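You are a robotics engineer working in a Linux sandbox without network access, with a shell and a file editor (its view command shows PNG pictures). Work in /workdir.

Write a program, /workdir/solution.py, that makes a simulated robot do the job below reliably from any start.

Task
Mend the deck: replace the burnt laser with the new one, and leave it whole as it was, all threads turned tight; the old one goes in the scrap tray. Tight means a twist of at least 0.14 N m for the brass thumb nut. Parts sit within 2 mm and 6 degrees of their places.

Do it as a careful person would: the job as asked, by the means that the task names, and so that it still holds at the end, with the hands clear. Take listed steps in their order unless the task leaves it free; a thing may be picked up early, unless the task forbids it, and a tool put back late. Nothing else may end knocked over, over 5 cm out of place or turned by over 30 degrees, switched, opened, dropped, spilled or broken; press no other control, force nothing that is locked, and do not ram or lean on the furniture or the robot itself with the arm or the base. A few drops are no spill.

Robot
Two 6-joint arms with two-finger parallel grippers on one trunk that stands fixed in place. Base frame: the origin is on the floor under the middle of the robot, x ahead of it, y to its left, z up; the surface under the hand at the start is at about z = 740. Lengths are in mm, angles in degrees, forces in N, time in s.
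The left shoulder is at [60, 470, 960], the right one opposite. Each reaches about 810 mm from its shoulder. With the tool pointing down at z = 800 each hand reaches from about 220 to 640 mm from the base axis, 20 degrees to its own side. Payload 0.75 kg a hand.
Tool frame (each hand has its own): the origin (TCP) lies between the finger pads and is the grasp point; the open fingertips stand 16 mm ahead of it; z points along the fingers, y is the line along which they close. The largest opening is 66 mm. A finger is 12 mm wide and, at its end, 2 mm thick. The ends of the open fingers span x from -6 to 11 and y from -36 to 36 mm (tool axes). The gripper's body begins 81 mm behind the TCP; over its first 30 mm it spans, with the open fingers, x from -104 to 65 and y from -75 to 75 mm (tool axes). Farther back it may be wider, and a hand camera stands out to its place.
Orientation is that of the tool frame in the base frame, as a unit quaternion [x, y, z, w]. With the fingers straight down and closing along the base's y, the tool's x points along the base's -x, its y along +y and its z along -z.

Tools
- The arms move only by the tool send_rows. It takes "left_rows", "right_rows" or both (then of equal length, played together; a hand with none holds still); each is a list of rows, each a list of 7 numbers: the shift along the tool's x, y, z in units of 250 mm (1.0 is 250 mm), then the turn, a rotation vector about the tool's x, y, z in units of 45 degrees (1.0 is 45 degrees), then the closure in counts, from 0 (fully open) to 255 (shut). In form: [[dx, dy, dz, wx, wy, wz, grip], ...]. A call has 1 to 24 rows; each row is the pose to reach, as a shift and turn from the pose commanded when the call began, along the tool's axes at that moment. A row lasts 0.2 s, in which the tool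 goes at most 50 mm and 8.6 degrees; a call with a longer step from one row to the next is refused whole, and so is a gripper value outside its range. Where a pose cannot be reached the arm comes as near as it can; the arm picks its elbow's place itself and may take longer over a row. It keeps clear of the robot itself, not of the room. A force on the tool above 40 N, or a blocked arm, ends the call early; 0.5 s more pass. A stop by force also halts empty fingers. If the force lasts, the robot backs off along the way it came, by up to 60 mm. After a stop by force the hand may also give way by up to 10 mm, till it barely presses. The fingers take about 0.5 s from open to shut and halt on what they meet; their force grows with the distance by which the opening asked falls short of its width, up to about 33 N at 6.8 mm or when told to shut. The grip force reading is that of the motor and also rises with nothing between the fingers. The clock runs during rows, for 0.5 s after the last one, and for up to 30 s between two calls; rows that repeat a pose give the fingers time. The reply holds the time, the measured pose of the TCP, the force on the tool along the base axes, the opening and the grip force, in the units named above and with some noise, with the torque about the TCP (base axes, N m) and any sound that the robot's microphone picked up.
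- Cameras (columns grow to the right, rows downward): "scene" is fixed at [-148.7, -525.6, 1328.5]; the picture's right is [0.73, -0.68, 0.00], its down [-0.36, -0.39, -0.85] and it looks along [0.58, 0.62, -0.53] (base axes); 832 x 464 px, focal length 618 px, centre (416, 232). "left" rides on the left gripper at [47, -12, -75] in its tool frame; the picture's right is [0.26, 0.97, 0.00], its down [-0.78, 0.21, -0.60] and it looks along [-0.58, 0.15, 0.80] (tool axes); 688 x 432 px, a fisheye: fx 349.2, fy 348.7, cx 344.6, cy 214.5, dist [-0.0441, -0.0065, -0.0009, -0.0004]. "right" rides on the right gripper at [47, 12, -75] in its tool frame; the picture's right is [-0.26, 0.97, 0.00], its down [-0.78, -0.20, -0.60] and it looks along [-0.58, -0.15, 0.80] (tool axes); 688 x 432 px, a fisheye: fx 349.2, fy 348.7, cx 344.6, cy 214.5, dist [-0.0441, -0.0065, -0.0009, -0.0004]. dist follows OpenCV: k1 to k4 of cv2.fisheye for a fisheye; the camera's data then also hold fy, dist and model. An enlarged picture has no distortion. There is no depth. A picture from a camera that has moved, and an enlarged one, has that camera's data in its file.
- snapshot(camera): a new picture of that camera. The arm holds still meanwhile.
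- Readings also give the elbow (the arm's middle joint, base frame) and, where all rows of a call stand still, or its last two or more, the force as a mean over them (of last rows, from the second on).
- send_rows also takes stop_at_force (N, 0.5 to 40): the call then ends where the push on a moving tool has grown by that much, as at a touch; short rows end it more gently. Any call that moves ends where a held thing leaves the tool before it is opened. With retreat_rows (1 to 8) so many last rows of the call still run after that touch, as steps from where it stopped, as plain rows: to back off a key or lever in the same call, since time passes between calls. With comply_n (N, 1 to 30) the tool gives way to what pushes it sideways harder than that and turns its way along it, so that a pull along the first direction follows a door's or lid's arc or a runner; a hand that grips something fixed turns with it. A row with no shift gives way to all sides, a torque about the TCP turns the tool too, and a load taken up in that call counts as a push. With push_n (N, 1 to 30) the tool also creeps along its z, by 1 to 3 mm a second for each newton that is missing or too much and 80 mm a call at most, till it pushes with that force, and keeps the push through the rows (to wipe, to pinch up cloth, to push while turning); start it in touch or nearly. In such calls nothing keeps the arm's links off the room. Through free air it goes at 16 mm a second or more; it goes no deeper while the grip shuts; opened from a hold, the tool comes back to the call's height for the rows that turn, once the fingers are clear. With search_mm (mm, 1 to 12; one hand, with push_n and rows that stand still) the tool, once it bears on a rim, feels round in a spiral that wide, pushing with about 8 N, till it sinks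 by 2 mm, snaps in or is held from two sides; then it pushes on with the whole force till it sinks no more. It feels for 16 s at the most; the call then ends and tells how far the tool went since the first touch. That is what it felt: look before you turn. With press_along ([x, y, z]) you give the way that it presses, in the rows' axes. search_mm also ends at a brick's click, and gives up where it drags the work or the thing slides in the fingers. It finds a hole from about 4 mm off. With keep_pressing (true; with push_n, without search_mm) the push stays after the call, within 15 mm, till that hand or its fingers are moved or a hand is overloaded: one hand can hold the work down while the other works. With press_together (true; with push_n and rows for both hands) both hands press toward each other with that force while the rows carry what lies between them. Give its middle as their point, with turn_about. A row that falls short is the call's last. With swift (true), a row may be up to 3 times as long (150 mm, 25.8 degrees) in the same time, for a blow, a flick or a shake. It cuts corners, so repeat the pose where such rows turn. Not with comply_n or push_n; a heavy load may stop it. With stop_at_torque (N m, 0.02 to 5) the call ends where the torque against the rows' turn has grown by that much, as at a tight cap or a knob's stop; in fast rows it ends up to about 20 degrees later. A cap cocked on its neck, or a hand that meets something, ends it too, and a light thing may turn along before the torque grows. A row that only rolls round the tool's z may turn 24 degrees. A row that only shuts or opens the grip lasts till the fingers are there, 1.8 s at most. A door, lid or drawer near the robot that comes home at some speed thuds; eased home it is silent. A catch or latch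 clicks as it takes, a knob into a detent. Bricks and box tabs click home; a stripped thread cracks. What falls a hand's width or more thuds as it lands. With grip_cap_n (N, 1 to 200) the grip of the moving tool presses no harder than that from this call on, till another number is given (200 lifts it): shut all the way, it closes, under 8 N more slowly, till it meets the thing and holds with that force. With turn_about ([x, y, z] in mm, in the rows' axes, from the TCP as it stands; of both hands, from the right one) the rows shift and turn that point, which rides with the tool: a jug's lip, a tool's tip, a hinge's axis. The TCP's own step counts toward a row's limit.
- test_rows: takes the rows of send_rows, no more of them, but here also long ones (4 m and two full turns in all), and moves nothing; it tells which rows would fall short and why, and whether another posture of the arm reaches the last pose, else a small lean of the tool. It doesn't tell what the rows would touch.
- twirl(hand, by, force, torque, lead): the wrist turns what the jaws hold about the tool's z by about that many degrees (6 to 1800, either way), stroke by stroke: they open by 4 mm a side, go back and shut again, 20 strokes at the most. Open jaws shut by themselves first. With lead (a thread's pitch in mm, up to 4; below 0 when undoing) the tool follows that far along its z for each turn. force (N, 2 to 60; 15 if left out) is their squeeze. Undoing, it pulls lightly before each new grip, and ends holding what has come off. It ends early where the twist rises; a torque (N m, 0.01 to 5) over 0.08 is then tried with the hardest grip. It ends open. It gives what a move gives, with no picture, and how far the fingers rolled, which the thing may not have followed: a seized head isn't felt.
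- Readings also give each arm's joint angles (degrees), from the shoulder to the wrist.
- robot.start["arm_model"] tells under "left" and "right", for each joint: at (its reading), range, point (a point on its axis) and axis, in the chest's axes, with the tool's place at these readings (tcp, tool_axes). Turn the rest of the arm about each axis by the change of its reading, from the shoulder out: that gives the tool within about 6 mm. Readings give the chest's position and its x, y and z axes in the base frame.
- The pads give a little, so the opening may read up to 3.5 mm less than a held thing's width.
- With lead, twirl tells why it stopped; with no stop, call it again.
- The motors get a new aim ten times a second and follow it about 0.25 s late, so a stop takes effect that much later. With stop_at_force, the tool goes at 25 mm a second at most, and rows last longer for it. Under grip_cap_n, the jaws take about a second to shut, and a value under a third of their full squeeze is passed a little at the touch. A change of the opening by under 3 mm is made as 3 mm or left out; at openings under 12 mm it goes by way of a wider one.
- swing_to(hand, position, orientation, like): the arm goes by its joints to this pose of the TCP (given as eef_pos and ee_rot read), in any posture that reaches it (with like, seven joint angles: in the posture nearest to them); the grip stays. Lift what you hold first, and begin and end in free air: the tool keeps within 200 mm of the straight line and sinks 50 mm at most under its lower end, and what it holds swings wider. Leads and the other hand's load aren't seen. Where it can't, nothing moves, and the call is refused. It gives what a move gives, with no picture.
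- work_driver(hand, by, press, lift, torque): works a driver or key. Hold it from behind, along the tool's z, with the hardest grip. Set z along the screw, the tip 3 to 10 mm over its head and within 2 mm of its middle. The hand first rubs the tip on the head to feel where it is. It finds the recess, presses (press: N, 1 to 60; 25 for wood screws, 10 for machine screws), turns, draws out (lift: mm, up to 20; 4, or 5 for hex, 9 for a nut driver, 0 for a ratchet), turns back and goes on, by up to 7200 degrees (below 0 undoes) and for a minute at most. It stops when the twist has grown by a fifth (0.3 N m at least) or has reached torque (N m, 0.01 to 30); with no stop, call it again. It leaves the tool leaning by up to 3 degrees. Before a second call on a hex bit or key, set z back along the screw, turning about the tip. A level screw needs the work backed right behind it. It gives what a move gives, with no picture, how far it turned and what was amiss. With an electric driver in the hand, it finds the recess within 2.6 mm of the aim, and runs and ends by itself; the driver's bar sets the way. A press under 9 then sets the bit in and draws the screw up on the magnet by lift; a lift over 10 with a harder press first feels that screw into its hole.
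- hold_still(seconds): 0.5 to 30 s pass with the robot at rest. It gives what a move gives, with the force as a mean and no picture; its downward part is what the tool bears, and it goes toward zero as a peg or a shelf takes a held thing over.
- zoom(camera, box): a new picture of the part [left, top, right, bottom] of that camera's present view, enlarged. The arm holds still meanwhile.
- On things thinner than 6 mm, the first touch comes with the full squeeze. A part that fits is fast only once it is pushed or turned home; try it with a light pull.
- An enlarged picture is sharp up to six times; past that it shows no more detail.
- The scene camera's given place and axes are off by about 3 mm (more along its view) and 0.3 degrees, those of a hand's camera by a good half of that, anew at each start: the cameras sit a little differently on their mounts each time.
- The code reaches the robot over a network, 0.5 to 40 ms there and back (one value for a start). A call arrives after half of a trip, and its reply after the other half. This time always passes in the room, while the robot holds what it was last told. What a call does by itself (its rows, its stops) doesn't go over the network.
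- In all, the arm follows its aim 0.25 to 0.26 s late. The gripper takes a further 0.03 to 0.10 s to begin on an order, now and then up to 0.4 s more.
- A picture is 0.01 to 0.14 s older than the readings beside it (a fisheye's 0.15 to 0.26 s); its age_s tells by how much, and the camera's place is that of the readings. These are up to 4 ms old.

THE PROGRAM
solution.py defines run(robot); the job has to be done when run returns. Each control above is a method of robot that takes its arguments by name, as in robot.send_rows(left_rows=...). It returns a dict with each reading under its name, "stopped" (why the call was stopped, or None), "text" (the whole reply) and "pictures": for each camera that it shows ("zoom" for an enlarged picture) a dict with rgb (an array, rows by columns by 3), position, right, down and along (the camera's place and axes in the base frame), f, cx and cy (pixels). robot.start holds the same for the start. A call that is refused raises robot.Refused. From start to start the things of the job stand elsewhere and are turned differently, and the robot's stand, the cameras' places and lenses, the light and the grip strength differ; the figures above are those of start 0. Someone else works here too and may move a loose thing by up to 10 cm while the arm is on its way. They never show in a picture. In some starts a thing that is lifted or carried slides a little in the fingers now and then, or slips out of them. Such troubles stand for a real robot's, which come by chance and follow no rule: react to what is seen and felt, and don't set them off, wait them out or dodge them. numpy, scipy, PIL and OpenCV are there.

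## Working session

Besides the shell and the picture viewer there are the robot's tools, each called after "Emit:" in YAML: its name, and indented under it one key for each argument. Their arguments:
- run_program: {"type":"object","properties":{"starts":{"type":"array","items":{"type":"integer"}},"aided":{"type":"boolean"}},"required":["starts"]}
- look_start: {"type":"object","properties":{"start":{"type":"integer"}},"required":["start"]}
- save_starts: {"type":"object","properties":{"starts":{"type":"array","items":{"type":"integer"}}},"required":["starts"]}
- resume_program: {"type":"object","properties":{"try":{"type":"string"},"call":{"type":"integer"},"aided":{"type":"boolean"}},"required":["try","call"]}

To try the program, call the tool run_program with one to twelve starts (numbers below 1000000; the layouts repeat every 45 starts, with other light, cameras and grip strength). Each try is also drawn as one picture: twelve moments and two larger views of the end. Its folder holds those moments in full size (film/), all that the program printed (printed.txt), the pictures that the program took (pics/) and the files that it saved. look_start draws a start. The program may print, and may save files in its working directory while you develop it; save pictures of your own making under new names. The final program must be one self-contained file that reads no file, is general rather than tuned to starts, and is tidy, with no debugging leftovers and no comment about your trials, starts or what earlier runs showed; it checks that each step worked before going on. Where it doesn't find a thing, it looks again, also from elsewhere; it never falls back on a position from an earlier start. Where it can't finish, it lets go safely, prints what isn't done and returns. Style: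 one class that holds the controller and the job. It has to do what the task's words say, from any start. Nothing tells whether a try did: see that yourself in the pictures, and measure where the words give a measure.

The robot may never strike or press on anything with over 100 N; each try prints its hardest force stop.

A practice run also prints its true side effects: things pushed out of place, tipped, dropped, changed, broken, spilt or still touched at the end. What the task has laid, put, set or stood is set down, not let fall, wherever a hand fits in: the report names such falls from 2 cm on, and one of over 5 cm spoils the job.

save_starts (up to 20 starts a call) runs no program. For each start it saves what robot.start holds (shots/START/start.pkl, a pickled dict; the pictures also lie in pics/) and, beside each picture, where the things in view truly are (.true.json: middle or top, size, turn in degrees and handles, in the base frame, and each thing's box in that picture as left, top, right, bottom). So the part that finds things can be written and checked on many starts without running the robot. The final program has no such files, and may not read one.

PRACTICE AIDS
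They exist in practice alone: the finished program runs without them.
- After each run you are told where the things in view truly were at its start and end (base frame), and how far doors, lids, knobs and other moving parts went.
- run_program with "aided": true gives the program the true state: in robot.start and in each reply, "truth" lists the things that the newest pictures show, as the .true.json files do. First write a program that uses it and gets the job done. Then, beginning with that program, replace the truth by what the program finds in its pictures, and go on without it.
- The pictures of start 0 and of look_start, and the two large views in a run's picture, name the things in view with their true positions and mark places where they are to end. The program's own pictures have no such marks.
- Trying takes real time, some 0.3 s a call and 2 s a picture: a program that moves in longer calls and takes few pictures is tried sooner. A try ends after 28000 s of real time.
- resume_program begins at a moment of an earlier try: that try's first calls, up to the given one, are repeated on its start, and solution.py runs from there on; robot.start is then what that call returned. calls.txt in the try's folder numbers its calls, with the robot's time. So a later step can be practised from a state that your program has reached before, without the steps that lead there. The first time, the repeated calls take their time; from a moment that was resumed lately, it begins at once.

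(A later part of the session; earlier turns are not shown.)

```bash
cd /workdir && wc -l dev/job.py dev/job_v3.py dev/wrap.py && sed -n 1,520p dev/job.py
```

```text
  1546 dev/job.py
  1246 dev/job_v3.py
    58 dev/wrap.py
  2850 total
"""Replaces the burnt laser of a drive deck. Poses are 4 x 4 matrices; lengths are in mm, angles in degrees."""
from functools import partial
from itertools import chain
from types import SimpleNamespace

import cv2
import numpy as np
from numpy.linalg import inv, norm
from scipy.linalg import block_diag
from scipy.spatial.transform import Rotation

HANDS = ("left", "right")
SIDE = {"left": 1, "right": -1}
DOWN = np.diag([-1.0, 1.0, -1.0])
MAT = 748.0  # height of the mat's top
CELL = 3.0  # size of a cell of the mat's map
CARRY = 100.0  # height over the mat at which the TCP clears all that lies on it
REACH = 597.0  # greatest distance of the wrist from the shoulder at which the arm is worked
EASY = 565.0  # the distance up to which it works smoothly
ROLL = 168.0  # greatest angle of the last wrist joint
SAG = np.array([0, .8, -1, 0, 0, 0])  # how far the joints commonly hang off their readings
THREAD = 2170.0  # degrees by which a nut turns from the stud's tip to its seat
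TWIST = 0.28  # N m beyond the wrist's friction to which the nuts are tightened
TIGHT = 0.21  # N m that are taken as proof of a tight nut

# Contrasts across an edge, as weights of the picture's features (warmth, greenness, lightness).
WARM, GREEN, LIGHT, RED = (1, 0, 0), (-.3, .95, 0), (0, 0, 1), (.7, -.7, 0)
DARK, PALE, ANY = (.5, 0, -.85), (.7, 0, .7), (0, 0, 0)
NEAR, FAR = 1, -1  # edges that show where they face the camera, or face away from it
UP = np.array([0, 0, 1.0])


# ---- geometry

def turn(axis, degrees):
    return Rotation.from_rotvec(np.asarray(axis, float) * degrees, degrees=True).as_matrix()


def yaw(degrees):
    return turn((0, 0, 1), degrees)


def pitch(degrees):
    return turn((0, 1, 0), degrees)


def angle_between(a, b):
    return np.degrees(np.arctan2(norm(np.cross(a, b)), np.dot(a, b)))


def tilt(pose):
    return angle_between(pose[:3, 2], UP)


def crossing(rays):
    """The point nearest to lines that are given by two points each."""
    across = [np.eye(3) - np.outer(b - a, b - a) / norm(b - a) ** 2 for a, b in rays]
    return np.linalg.solve(sum(across), sum(matrix @ a for matrix, (a, _) in zip(across, rays)))


def frame(position=(0, 0, 0), rotation=np.eye(3)):
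    pose = np.eye(4)
    pose[:3, :3], pose[:3, 3] = rotation, position
    return pose


def apply(pose, points):
    return np.asarray(points, float) @ pose[:3, :3].T + pose[:3, 3]


def rotvec(rotation):
    return Rotation.from_matrix(rotation).as_rotvec(degrees=True)


def heading(pose):
    return np.degrees(np.arctan2(-pose[0, 1], pose[1, 1]))


def flat(pose):
    """The pose laid level on the mat."""
    return frame((*pose[:2, 3], MAT), yaw(heading(pose)))


def blend(a, b, share):
    return frame(a[:3, 3] + share * (b[:3, 3] - a[:3, 3]), a[:3, :3] @ turn(rotvec(a[:3, :3].T @ b[:3, :3]), share))


def raised(pose, height):
    return frame((0, 0, height)) @ pose


def over(pose, height):
    return raised(pose, MAT + height - pose[2, 3])


def grid(reach, step):
    xs, ys = (np.arange(-(r // step), r // step + 1) * step for r in np.broadcast_to(reach, 2))
    return np.stack(np.meshgrid(xs, ys, [0], indexing="ij"), -1)[:, :, 0]


def corners(half, top, bottom=0.0):
    return np.array([(x * half[0], y * half[1], z) for x in (-1, 1) for y in (-1, 1) for z in (bottom, top)], float)


# ---- edge models: a row holds a place, its tangent, its outward normal, its contrast and the normals of two faces;
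# it shows where just one of these faces the camera

def line(a, b, outward, contrast, step, facing=0, faces=(UP, 0 * UP)):
    a, b = np.array(a, float), np.array(b, float)
    count = max(2, int(norm(b - a) / step))
    points = a + (b - a) * ((np.arange(count) + .5) / count)[:, None]
    front = facing * np.array(outward) if facing else faces[0]
    return np.hstack([points, np.tile(np.r_[(b - a) / norm(b - a), outward, contrast, front, faces[1]], (count, 1))])


def box(x0, x1, y0, y1, z, contrast, step, cut=0.0, facing=0):
    return np.vstack([line((x0, y0 + cut, z), (x0, y1 - cut, z), (-1, 0, 0), contrast, step, facing),
                      line((x1, y0 + cut, z), (x1, y1 - cut, z), (1, 0, 0), contrast, step, facing),
                      line((x0 + cut, y0, z), (x1 - cut, y0, z), (0, -1, 0), contrast, step, facing),
                      line((x0 + cut, y1, z), (x1 - cut, y1, z), (0, 1, 0), contrast, step, facing)])


def ring(x, y, z, radius, contrast, count=24, facing=0, face=UP):
    angle = np.arange(count) * 2 * np.pi / count
    outward = np.c_[np.cos(angle), np.sin(angle), 0 * angle]
    tangent, one = np.cross(UP, outward), np.ones((count, 1))
    front = facing * outward if facing else one * face
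    return np.hstack([outward * radius + [x, y, z], tangent, outward, one * contrast, front, one * 0 * UP])


def prism(outline, axis, contrast):
    """The silhouette, from any side, of an outline drawn out along an axis round which it runs anticlockwise."""
    outline, end = np.array(outline, float), np.array(axis) / norm(axis)
    sides = np.cross(np.roll(outline, -1, 0) - outline, end)
    sides /= norm(sides, axis=1, keepdims=True)
    edges = []
    for a, b, side, before in zip(outline, np.roll(outline, -1, 0), sides, np.roll(sides, 1, 0)):
        for first, last, other in ((a, b, -end), (a + axis, b + axis, end), (a, a + axis, before)):
            edges.append(line(first, last, (side + other) / norm(side + other), contrast, 1.3, faces=(side, other)))
    return np.vstack(edges)


def cuboid(x, y, z, contrast):
    return prism([(x, y, 0), (-x, y, 0), (-x, -y, 0), (x, -y, 0)], (0, 0, z), contrast)


def less(contrast):
    return tuple(-c for c in contrast)


def finger_edges(opening):
    edges = []
    for side in (-1, 1):
        y = side * (opening / 2 - .14)
        near, far, outer = np.array([[8.47, y, 14.67], [-1.28, y, 14.67], [8.47, y + side * 2.41, 14.67]])
        back, flank = np.array([-.35, side * .1, -1]), np.array([.2, side * .43, -1])
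        lines = ((near, far, (0, -side, 0), DARK, .6), (far + back, far + 16 * back, (0, -side, 0), DARK, .8),
                 (outer + flank, outer + 12 * flank, (1, 0, 1), DARK, .6))
        edges += [line(*arguments, faces=(-UP, 0 * UP)) for arguments in lines]
    return np.vstack(edges)


def laser_edges(stripes, step):
    edges = [box(11, 15.5, -17, 17, 17, stripes, step, .5), box(-15.5, -11, -17, 17, 17, stripes, step, .5),
             box(-7, 7, -18, -4, 17, WARM, step, .5), box(-10, 10, 1, 17, 17, less(LIGHT), step, .5)]
    lens = ring(0, 9, 17.3, 4.5, (-.9, 0, .4), int(max(8, 24 / step)))
    return np.vstack(edges + [lens] * (stripes == GREEN))


def clip_edges(step):
    spans = ((-27, -19, 0, NEAR), (-14, 14, 10.7, NEAR), (19, 27, 0, NEAR), (-27, 27, 13, FAR))
    sides = [line((x0, y, z), (x1, y, z), (0, np.sign(y), 0), WARM, step, facing)
             for y in (-7, 7) for x0, x1, z, facing in spans]
    ends = [line((x, -5.5, z), (x, 5.5, z), (np.sign(x), 0, 0), WARM, step / 3, facing)
            for x in (-29, 29) for z, facing in ((0, NEAR), (13, FAR))]
    return np.vstack(sides + ends)


def bridge_edges(step):
    return np.vstack([box(-10, 10, -44, -4, 11, WARM, step), ring(0, 32, 16.5, 7, less(LIGHT), int(36 / step)),
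                      box(-17, 17, -82, 82, 11, PALE, 2 * step, 2, FAR)])


def tray_edges(step):
    return np.vstack([box(-40, 40, -50, 50, z, RED, step, 7, facing) for z, facing in ((0, NEAR), (22, FAR))])


def walls(x, y, top):
    """A rim as blocks, each given by its middle, its half width and length and its height."""
    return [block for side in (-1, 1) for block in ((x * side, 0, 1.5, y, top), (0, y * side, x, 1.5, top))]


def part(name, edges, rough, step, half, top, doubt, **details):
    """A thing of the job, in its own frame: the origin lies in the middle of its underside.

    edges and rough: its fine and coarse models from above; step: the pace of a search for it; doubt: how far a fit
    may shift and turn it; body: its model from all sides; hues: the range of its colour; grip: the TCP's place on
    it; side: the turn of the tool that grips it; seat: its place in the deck; entry: the height at which it enters
    there; turned: how far a nut is screwed on.
    """
    usual = dict(hues=None, side=90, entry=7, round=False, blocks=[(0, 0, *half, top)], turned=THREAD, seated=True)
    return SimpleNamespace(name=name, edges=edges, rough=rough, step=step, half=half, top=top, doubt=doubt,
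                           pose=None, near=None, **{**usual, **details})


def nut(name, y):
    edges = np.vstack([ring(0, 0, 13.4, 10.4, PALE, 72, FAR), ring(0, 0, 14, 2.85, ANY, 30),
                       ring(0, 0, 14, 9.8, ANY, 48, NEAR), ring(0, 0, 13.4, 10.4, ANY, 48, NEAR)])
    body = np.vstack([prism(ring(0, 0, 6.2, 10.5, ANY, 20)[:, :3], (0, 0, 7.4), WARM),
                      prism(ring(0, 0, 0, 6.4, ANY, 12)[:, :3], (0, 0, 4), WARM),
                      ring(0, 0, 0, 2.85, less(LIGHT), face=-UP), ring(0, 0, 14, 2.85, less(LIGHT))])
    return part(name, edges, ring(0, 0, 13.4, 10.4, WARM), 1.5, (11, 11), 14, (3, 3, 3, .5, .5, .01), body=body,
                hues=(0, 60), grip=(1, 0, 20), side=-90 * np.sign(y), seat=(0, y, 53), entry=9, round=True)


def laser(name, stripes):
    body = np.vstack([cuboid(16, 19, 17, ANY), laser_edges(stripes, 1.3)])
    return part(name, laser_edges(stripes, 1), laser_edges(stripes, 4), 1.8, (16, 19), 17, (4, 4, 4, 5, 5, 5),
                body=body, grip=(2.5, 1, 25.5), seat=(0, -26, 20))


def clip():
    profile = ((-29, 0), (-17, 0), (-17, 10.7), (17, 10.7), (17, 0), (29, 0), (29, 13), (-29, 13))
    holes = [ring(x, 0, 0, 2.5, less(LIGHT), 16, face=-UP) for x in (-23.5, 23.5)]
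    body = np.vstack([prism([(x, 7, z) for x, z in profile], (0, -14, 0), WARM), *holes])
    return part("clip", clip_edges(1), clip_edges(4), 2, (29, 7), 13, (3, 3, 3, 1.5, 1.5, 4), body=body,
                hues=(-24, 2), grip=(2.5, 0, 19), seat=(0, -36, 27))


def bridge():
    body = np.vstack([cuboid(17, 82, 11, ANY)[::2], bridge_edges(1.3)])
    return part("bridge", bridge_edges(1.5), bridge_edges(4), 2.5, (17, 82), 16.5, (4, 4, 4, 3, 3, 3), body=body,
                blocks=[(0, 0, 17, 82, 11), (0, 32, 12, 12, 16.5)], grip=(2.5, 2, 18), seat=(0, 0, 42), entry=12)


def tray():
    return part("scrap tray", tray_edges(2), tray_edges(6), 4, (40, 50), 22, (8, 8, 2, .3, .3, 8),
                blocks=walls(39, 49, 22), seated=False)


def middle(thing, pose):
    return apply(pose, (0, 0, thing.top / 2))


def breadth(thing, grasp):
    """How wide a part is between the fingers; grasp: the tool's pose in the part's frame."""
    return 2 * thing.half[int(abs(grasp[1, 1]) > abs(grasp[0, 1]))]


def sideways(thing):
    """The directions in which a part has faces to be gripped by or to lie on."""
    return [yaw(angle)[:, 0] for angle in range(0, 360, 30 if thing.round else 90)]


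def tumbles(thing, step):
    """All the ways in which a part may lie, as turns about its middle."""
    turns = []
    for lean in range(0, 181, 20) if max(thing.half) < 50 else (0, 12, 24):
        count = 1 if thing.round else int(1 + 14 * np.sin(np.radians(lean)))
        turns += [spin @ frame(rotation=pitch(lean) @ yaw(360 * way / count)) @ frame((0, 0, -thing.top / 2))
                  for way in range(count) for spin in spins(thing.body, 180, step)]
    return np.array(turns)


def laid(thing, rotation, down):
    """The pose on the level of a part that is tipped from this rotation till its own direction down points down."""
    tip = Rotation.align_vectors([-UP], [rotation @ down])[0].as_matrix()
    pose = frame(rotation=tip @ rotation)
    return frame((*-middle(thing, pose)[:2], -apply(pose, thing.body[:, :3])[:, 2].min())) @ pose


def makeshifts(thing, place):
    """Tool poses that grip a part however it lies, each with what it costs in depth of grip and slope of the jaws."""
    for closing in (place[:3, :3] @ side for side in sideways(thing)):
        slope = abs(90 - angle_between(closing, UP))
        if slope < 35:
            across = np.cross(UP, closing) / norm(np.cross(UP, closing))
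            for lean in (-20, -10, 0, 10, 20, 32):
                rotation = np.c_[across, closing, np.cross(across, closing)] @ pitch(lean)
                for depth in (5, 2, -1):
                    pose = frame(apply(place, (0, 0, 9.5)), rotation) @ frame((-3, 0, depth - 15))
                    if breadth(thing, inv(place) @ pose) < 60:
                        yield .5 * slope + 2 * (5 - depth), pose


def fingers(opening):
    """Points on both fingers, in the tool's frame."""
    return np.array([(x, side * (opening / 2 + y), 15 - back) for back in (0, 5, 11, 19, 29, 41, 55) for side in (-1, 1)
                     for x in (-1.3 - .35 * back, 3.6, 8.5 + .2 * back) for y in (0, 2.4 + .43 * back)])


DECK_HALF = (73, 86)
FEET = [(56 * a, 72 * b) for a in (-1, 1) for b in (-1, 1)]
OUTLINE = np.vstack([box(-73, 73, -86, 86, 22, WARM, 8)] + [ring(x, y, 19, 8, less(WARM), 6) for x, y in FEET])
CHASSIS = np.vstack([box(-73, 73, -86, 86, 22, PALE, 3), box(-71, 71, -84, 84, 22, less(LIGHT), 3)]
                    + [ring(x, y, 21.2, 4, PALE) for x, y in FEET])
DECK = np.vstack([CHASSIS, box(-39, 39, -50, -2, 27, LIGHT, 1.5, 2, FAR)])
DECK_BLOCKS = [*walls(72, 85, 22), (0, 0, 73, 86, 18), (0, -26, 39, 24, 27), (-50, -6, 4, 54, 26), (0, 32, 14, 14, 33),
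               (0, -70, 7, 7, 62), (0, 70, 7, 7, 62), (-24, -36, 3, 3, 34), (24, -36, 3, 3, 34)]
HOUSING = np.array([(x, y, -81) for x in np.linspace(-104, 65, 6) for y in np.linspace(-75, 75, 6)])
BENCH = frame((450, -20, MAT))
CELLS = apply(BENCH, grid((258, 480), CELL))


# ---- pictures

def shown(model, pose):
    """The edges of a model that show to a camera; pose: of the model in the camera's frame."""
    towards = inv(pose)[:3, 3] - model[:, :3]
    return model[((towards * model[:, 12:15]).sum(1) > 0) != ((towards * model[:, 15:]).sum(1) > 0)]


def features(rgb, blur):
    red, green, blue = cv2.split(cv2.GaussianBlur(rgb.astype(np.float32), (0, 0), blur))
    level = (red + green + blue) / 3 + 25
    return cv2.merge([(red - blue) / level, (1.4 * green - .7 * (red + blue)) / level, .8 * np.log(level)])


def sample(image, pixels):
    rows = pixels.reshape(-1, pixels.shape[-2], 2).astype(np.float32)
    parts = [cv2.remap(image, rows[k:k + 30000], None, cv2.INTER_LINEAR, borderMode=cv2.BORDER_REPLICATE)
             for k in range(0, len(rows), 30000)]
    return np.concatenate(parts).reshape(pixels.shape[:-1] + image.shape[2:])


def prepare(picture, pose=None):
    if pose is None:
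        pose = frame(picture["position"], np.array([picture["right"], picture["down"], picture["along"]]).T)
    hidden = np.pad(np.zeros(np.array(picture["rgb"].shape[:2]) - 6, np.uint8), 3, constant_values=1)
    return dict(picture, pose=pose, smooth=features(picture["rgb"], .8), hidden=hidden)


def project(view, points):
    centre = np.array([view["cx"] - .5, view["cy"] - .5], points.dtype)
    return points[..., :2] / np.maximum(points[..., 2:], 1) * float(view["f"]) + centre


def without(view, hulls):
    """The view with these convex bodies, given in the base frame, masked out."""
    hidden = view["hidden"].copy()
    for hull in hulls:
        pixels = project(view, apply(inv(view["pose"]), hull))
        cv2.fillConvexPoly(hidden, cv2.convexHull(np.clip(pixels, -3e4, 3e4).astype(np.int32)), 1)
    return dict(view, hidden=hidden)


def warmth(view, points):
    """The warmth of colour at these points of the base frame, and whether they show."""
    local = apply(inv(view["pose"]), points)
    pixels = project(view, local)
    return sample(view["smooth"], pixels)[..., 0], (sample(view["hidden"], pixels) == 0) & (local[..., 2] > 20)


def match_edges(view, model, pose, spread):
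    """For each edge point, the picture's best edge within about spread pixels across it."""
    points = apply(pose, model[:, :3])
    pixels = project(view, points)
    along = project(view, points + .1 * model[:, 3:6] @ pose[:3, :3].T) - pixels
    outward = project(view, points + .1 * model[:, 6:9] @ pose[:3, :3].T) - pixels
    normal = np.c_[-along[:, 1], along[:, 0]] / (norm(along, axis=1, keepdims=True) + 1e-9)
    normal *= np.sign((outward * normal).sum(1))[:, None]
    seen = (points[:, 2] > 20) & (sample(view["hidden"], pixels) == 0)
    reach = int(2.5 * spread + 3)
    steps = np.arange(-reach, reach + 1.0)
    profile = sample(view["smooth"], pixels[:, None] + steps[:, None] * normal[:, None])
    fall, contrast = (profile[:, :-2] - profile[:, 2:]) / 2, model[:, None, 9:12]
    fall = np.where(contrast.any(2), (fall * contrast).sum(2), .7 * norm(fall, axis=2))
    before, peak, after = fall[:, :-2], fall[:, 1:-1], fall[:, 2:]
    strength = np.where((peak >= before) & (peak > after) & (peak > .012), peak, 0)
    shift = steps[2:-2] + np.clip(.5 * (before - after) / np.minimum(before - 2 * peak + after, -1e-6), -.5, .5)
    quality = strength / (strength + .04) * np.exp(-.5 * (shift / spread) ** 2)
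    best = np.arange(len(model)), quality.argmax(1)
    return points, normal, shift[best], quality[best] * seen, seen


def fit(view, model, guess, slack, doubt):
    """Refines a model's pose in the base frame and scores it.

    slack: how many pixels it may be off; doubt: the spread of its shift and turn, in its own axes.
    """
    pose = inv(view["pose"]) @ guess
    centre, model = model[:, :3].mean(0), shown(model, pose)
    stiffness = np.diag(1 / np.r_[doubt[:3], np.radians(doubt[3:])] ** 2)
    total = np.zeros(6)
    for spread in [*np.geomspace(slack, 1.2, 2 + int(2.5 * np.log(slack))), 1.2]:
        points, normal, shift, quality, _ = match_edges(view, model, pose, spread)
        depth = np.maximum(points[:, 2:], 1)
        pull = np.c_[normal, -(normal * points[:, :2]).sum(1, keepdims=True) / depth] * view["f"] / depth @ pose[:3, :3]
        slope = np.hstack([pull, np.cross(model[:, :3] - centre, pull)])
        change = np.zeros(6)
        for _ in range(3):
            weight = quality / (1 + ((shift - slope @ change) / (.5 * spread)) ** 2) / 8
            change = np.linalg.solve(slope.T @ (slope * weight[:, None]) + stiffness,
                                     slope.T @ (weight * shift) - stiffness @ total)
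        total += change
        rotation = Rotation.from_rotvec(change[3:]).as_matrix()
        pose = pose @ frame(change[:3] + centre - rotation @ centre, rotation)
    *_, quality, seen = match_edges(view, model, pose, 1.5)
    return view["pose"] @ pose, quality.sum() / max(seen.sum(), .3 * len(model))


def spins(model, swing, step):
    """Turns about the vertical by up to swing, each of which moves a model's rim by step."""
    pace = np.degrees(step / norm(model[:, :2], axis=1).max())
    return [frame(rotation=yaw(angle)) for angle in np.arange(-(swing // pace), swing // pace + 1) * pace]


def rate(view, model, guess, shifts, turns, step):
    """For each turn (rows) and shift of guess: how much of a model's edges the picture bears out, and how much shows."""
    pose = inv(view["pose"]) @ guess
    scale = view["f"] / np.median(norm(apply(pose, shifts), axis=1))
    image = cv2.GaussianBlur(view["smooth"], (0, 0), max(.3, .33 * step * scale))
    clear = (1 - view["hidden"]).astype(np.float32)
    moved = (shifts @ pose[:3, :3].T).astype(np.float32)[:, None]
    support, length = [], []
    for turned in turns:
        central = pose @ frame(shifts.mean(0)) @ turned
        edges, ray = shown(model, central), inv(central)[:3, 3] / norm(central[:3, 3])
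        sides = [apply(pose @ turned, edges[:, :3] + side * edges[:, 6:9]) for side in (-.8 * step, .8 * step)]
        inner, outer = (project(view, moved + points.astype(np.float32)) for points in sides)
        fall, weights = sample(image, inner) - sample(image, outer), edges[:, 9:12].astype(np.float32)
        contrast, free = np.einsum("sek,ek->se", fall, weights), ~weights.any(1)
        contrast[:, free] = .6 * np.sqrt(np.einsum("sek,sek->se", fall[:, free], fall[:, free]))
        seen = sample(clear, inner) * sample(clear, outer) * np.sqrt(1.001 - (edges[:, 3:6] @ ray) ** 2)
        support.append((np.clip(contrast / .3, -1, 1) * seen).sum(1))
        length.append(seen.sum(1))
    return np.array(support), np.array(length)


def search(view, model, guess, shifts, turns, step, count=4):
    """The likeliest poses of a model among these shifts and turns of guess."""
    shifts, turns = shifts.reshape(-1, 3), np.array(turns)
    support, length = rate(view, model, guess, shifts, turns, step)
    scores, found, rim = support / (length + .25 * length.max() + 1), [], norm(model[:, :2], axis=1).max()
    for _ in range(count):
        t, s = np.unravel_index(scores.argmax(), scores.shape)
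        if scores[t, s] > 0:
            found.append(guess @ frame(shifts[s]) @ turns[t])
        alike = rim * norm((turns - turns[t])[:, :3, :3], axis=(1, 2)) < 3.5 * step
        scores[np.ix_(alike, norm(shifts - shifts[s], axis=1) < 2.5 * step)] = 0
    return found


def tinted(view, thing):
    """The view with only the part's own colour left warm."""
    if thing.hues is None:
        return view
    warm, green, light = cv2.split(view["smooth"])
    hue = np.degrees(np.arctan2(green, warm))
    own = np.clip(np.minimum(hue - thing.hues[0], thing.hues[1] - hue) / 6 + .5, 0, 1)
    return dict(view, smooth=cv2.merge([np.where(warm > 0, np.minimum(warm, .45) * own, np.maximum(warm, -.3)), green, light]))


def suspects(view, thing, points):
    """The places among these where a part, however it lies, is most likely to be."""
    tiles, turns, best = points[:, :2] // 70 @ [100, 1], tumbles(thing, 4.5), []
    for tile in np.unique(tiles):
        support, length = rate(view, thing.body[::4], frame(), points[tiles == tile], turns, 3.5)
        best += zip((support - .3 * length).max(0), points[tiles == tile])
    found = []
    for _, point in sorted(best, key=lambda entry: -entry[0]):
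        if len(found) < 3 and all(norm(point - other) > 30 for other in found):
            found.append(point)
    return found


def recognise(views, thing, point, random):
    """The pose near a point that best explains a part's outline in several views, and how well it does so."""
    turns = tumbles(thing, 4)
    for step, reach, stride, spread in ((3.5, 32, 4, 9), (2.2, 9, 2, 6), (1.5, 5, 1, 3), (1, 4, 1, 0)):
        shifts = grid(reach, step).reshape(-1, 3)
        rates = [rate(view, thing.body[::stride], frame(point), shifts, turns, step) for view in views]
        merits = [support - .25 * length for support, length in rates]
        order = np.argsort(-sum(merit.max(1) for merit in merits))
        picks = [(order[0], merit[order[0]].argmax()) for merit in merits]
        point = crossing([(view["pose"][:3, 3], point + shifts[pick[1]]) for view, pick in zip(views, picks)])
        best, jitter = turns[order[0]], Rotation.from_rotvec(random.normal(0, spread, (10, 3)), degrees=True).as_matrix()
        turns = np.array([frame(rotation=nudge) @ one for one in turns[order[:30]] for nudge in (np.eye(3), *jitter)])
    support, length = np.sum([(support[pick], length[pick]) for (support, length), pick in zip(rates, picks)], 0)
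    pose = frame(point) @ best
    if thing.round:
        pose = pose @ frame(rotation=yaw(np.degrees(np.arctan2(pose[2, 1], pose[2, 0]))))
    return pose, support / (length + 20)


def best_fit(view, model, guesses, step, doubt):
    """The best of the fits from these guesses, each off by up to about step, with its score."""
    fits = [fit(view, model, guess, max(3.0, .7 * step * view["f"] / norm((guess - view["pose"])[:3, 3])), doubt)
            for guess in guesses]
    return max(fits, key=lambda result: result[1], default=(None, 0.0))


# ---- the mat's map

def cover(cells, outline, value):
    """Sets the cells within the convex hull of these points."""
    index = (outline[:, 1::-1] - CELLS[0, 0, 1::-1]) / CELL
    cv2.fillConvexPoly(cells, cv2.convexHull(np.round(index).astype(np.int32)), value)


def footprint(thing, rotation):
    """The cells that a part and the open fingers round it cover, as a kernel."""
    local = grid(max(thing.half) + 20, CELL) @ rotation
    x, y = np.abs(local[..., 0]), np.abs(local[..., 1])
    return ((x <= thing.half[0]) & (y <= thing.half[1]) | (x <= thing.half[0] + 12) & (y <= 9)).astype(np.uint8)


class Repair:
    """The arms' controller and the job. A step that goes wrong raises RuntimeError and is taken up again."""

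    def __init__(self, robot):
        self.robot, self.state, self.rested = robot, robot.start, True
        self.shoulder = {hand: np.array([60, 470 * SIDE[hand], 960.0]) for hand in HANDS}
        self.mount = {hand: self.camera_mount(hand) for hand in HANDS}
        self.mount_score = {hand: 0.0 for hand in HANDS}
        self.aim = {hand: None for hand in HANDS}
        self.grip = {hand: 0.0 for hand in HANDS}
        self.slack = {hand: np.array([[-.05, .3, -.1, -.25, -.35, -.2], [.15, 2.7, .7, .25, .3, .2]]) for hand in HANDS}
        # The joints' true angles less their readings: at the last sighting of the deck, and on the whole.
        self.offset = {hand: SAG.copy() for hand in HANDS}
```

```bash
cd /workdir && cat dev/wrap.py mk.sh fin.sh ev.sh marks.py cl.py m.sh
```

```text
import pickle, traceback, copy
np.set_printoptions(precision=2, suppress=True, linewidth=250)
class Spy:
    def __init__(s, robot, first=0):
        s.r = robot; s.n = first; s.start = robot.start; s.Refused = robot.Refused; s.last = None; s.log = open('trace.txt', 'w'); s.calls = []; s.owner = None; s.watch = False
    def __getattr__(s, name):
        def f(**k):
            out = getattr(s.r, name)(**k); s.n += 1; s.last = out
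            extra = [l for l in out['text'].split('\n') if l.startswith(('heard', 'stopped', 'row ')) or 'short' in l]
            s.calls.append(dict({k2: out[k2] for k2 in out if k2 not in ('pictures', 'text', 'truth')}, n=s.n, name=name, args=k, extra=extra))
            if s.watch and name == 'send_rows':
                t = s.r.snapshot(camera='scene')['truth']
                print('   #%d' % s.n, [(x['name'][:10], x['centre'], x['yaw']) for x in t if 'centre' in x and s.watch in x['name']], *[(out[h + '_eef_pos'], out[h + '_ft_force'], out[h + '_gripper_width']) for h in HANDS if h + '_rows' in k], file=s.log, flush=True)
            if extra: print('   #%d' % s.n, name, extra, file=s.log, flush=True)
            return out
        return f
class Dev(Repair):
    views = []; marks = {}
    def trace(s, *a):
        print('%6.1f #%d' % (s.state['time'], s.robot.n), *[np.round(v, 2) if isinstance(v, (np.ndarray, float, np.floating)) else v for v in a], file=s.robot.log, flush=True)
    def zoom(s, hand, points=None, margin=10):
        v = Repair.zoom(s, hand, points, margin)
        s.views.append(dict({k: v[k] for k in v if k not in ('smooth', 'rgb', 'hidden', 'whole')}, n=s.robot.n, hand=hand, tool=s.tool(hand), mount=s.mount[hand].copy(), read=s.reading(hand), t=s.state['time'], width=s.width(hand), truth=s.robot.last.get('truth'), deck=s.deck,
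                            places={t.name: s.place(t) for t in s.things}, held=getattr(s.held[hand], 'name', None), mask=np.packbits(v['hidden'])))
        return v
    def learn(s, hand, seen):
        Repair.learn(s, hand, seen)
        t = [t for t in s.robot.last.get('truth') or [] if 'drive deck' in t['name'] and 'centre' in t]
        s.trace('    est', s.deck[:2, 3], heading(s.deck), 'true', t and (t[0]['centre'][:2], t[0]['yaw'] + 90), s.offset[hand])
    def rows(s, hand, steps, aim, opening=None, **o):
        n = len(s.robot.calls); before = s.aim[hand]
        try: Repair.rows(s, hand, steps, aim, opening, **o)
        finally:
            if len(s.robot.calls) > n: s.robot.calls[n].update(hand=hand, aim=aim, before=before, q=s.joints(hand), play=s.slack[hand].copy(), held=getattr(s.held[hand], 'name', None), who=[f.name for f in traceback.extract_stack()[-5:-1]])
    def snap(s):
        return copy.deepcopy({k: v for k, v in s.__dict__.items() if k not in ('robot', 'state')})
    def attempt(s, step, tries=6):
        name = getattr(step, '__name__', None) or step.func.__name__ + ' ' + step.args[0].name
        s.marks[name] = (s.robot.n, s.snap()); s.trace('=====', name)
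        return Repair.attempt(s, step, tries)
    def recover(s):
        t = s.robot.r.snapshot(camera='scene').get('truth') or []
        s.trace('!!!!! recover', [(x['name'], x['centre'], x['yaw'], x.get('tilt')) for x in t if 'centre' in x and x['name'].split()[-1] in ('nut', 'laser', 'clip', 'bridge', 'chassis')]); s.robot.n += 1; s.marks['recover %d' % s.robot.n] = (s.robot.n, s.snap()); Repair.recover(s)
    def steps(s):
        steps = Repair.steps(s)
        return steps[FIRST:LAST]
def run(robot):
    d = Dev(Spy(robot))
    if RESUME:
        d.robot.n, state = pickle.load(open(f'/workdir/runs/{RESUME[0]}/log.pkl', 'rb'))[1][RESUME[1]]
        d.__dict__.update(state)
        if 'left' not in robot.start.get('pictures', {}): d.robot.start = dict(robot.start, pictures=pickle.load(open('/workdir/shots/0/start.pkl', 'rb'))['pictures'])
    d.robot.watch = globals().get('WATCH')
    try: globals().get('MAIN', Dev.work)(d)
    finally:
        pickle.dump((d.views, d.marks, d.snap()), open('log.pkl', 'wb')); pickle.dump(d.robot.calls, open('calls.pkl', 'wb'))
#!/bin/bash
# mk.sh FIRST LAST [run mark]
cd /workdir; cat dev/job.py dev/wrap.py > solution.py
if [ -n "$3" ]; then R="('$3', '$4')"; else R=None; fi
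echo "FIRST, LAST, RESUME = ${1:-0}, ${2:-99}, $R" >> solution.py
python3 -c "import solution"
#!/bin/bash
cd /workdir; grep -v '^ *self\.trace(' dev/job.py > solution.py; python3 -c "import solution" && grep -c trace solution.py; wc -l solution.py
#!/bin/bash
# ev.sh RUN : events of a run
for d in /workdir/runs/$1_start*; do echo "== $(basename $d)"; grep -h "recover\|left the tool\|thud\|crack\|tighten\|True" $d/trace.txt | sed "s/brass thumb //g; s/clamp //g; s/drive deck chassis/deck/g; s/laser clip/clip/g; s/\.0\b//g; s/; the commanded.*//; s/'//g" | cut -c1-${2:-330}; done
import pickle,sys
print({k:v[0] for k,v in pickle.load(open(f'/workdir/runs/{sys.argv[1]}/log.pkl','rb'))[1].items()})
import pickle,sys,numpy as np
np.set_printoptions(precision=2,suppress=True,linewidth=220,sign=' ',floatmode='fixed')
run,a,b=sys.argv[1],int(sys.argv[2]),int(sys.argv[3])
last={}
for c in pickle.load(open(f'runs/{run}/calls.pkl','rb')):
    if 'hand' not in c: continue
    h=c['hand']; p=last.get(h); last[h]=c
    if a<=c['n']<=b and p is not None and c['aim'] is not None and c['before'] is not None:
        print(c['n'],f"{c['time']:.1f}",c['who'][-2][:6],len(c['args'][h+'_rows']),'daim',c['aim']-c['before'],'dq',c['q']-p['q'],'q-aim',c['q']-c['aim'],c[h+'_gripper_width'],np.array(c[h+'_ft_force']))
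#!/bin/bash
cd /workdir; python3 dev/lab2.py "$@"
```

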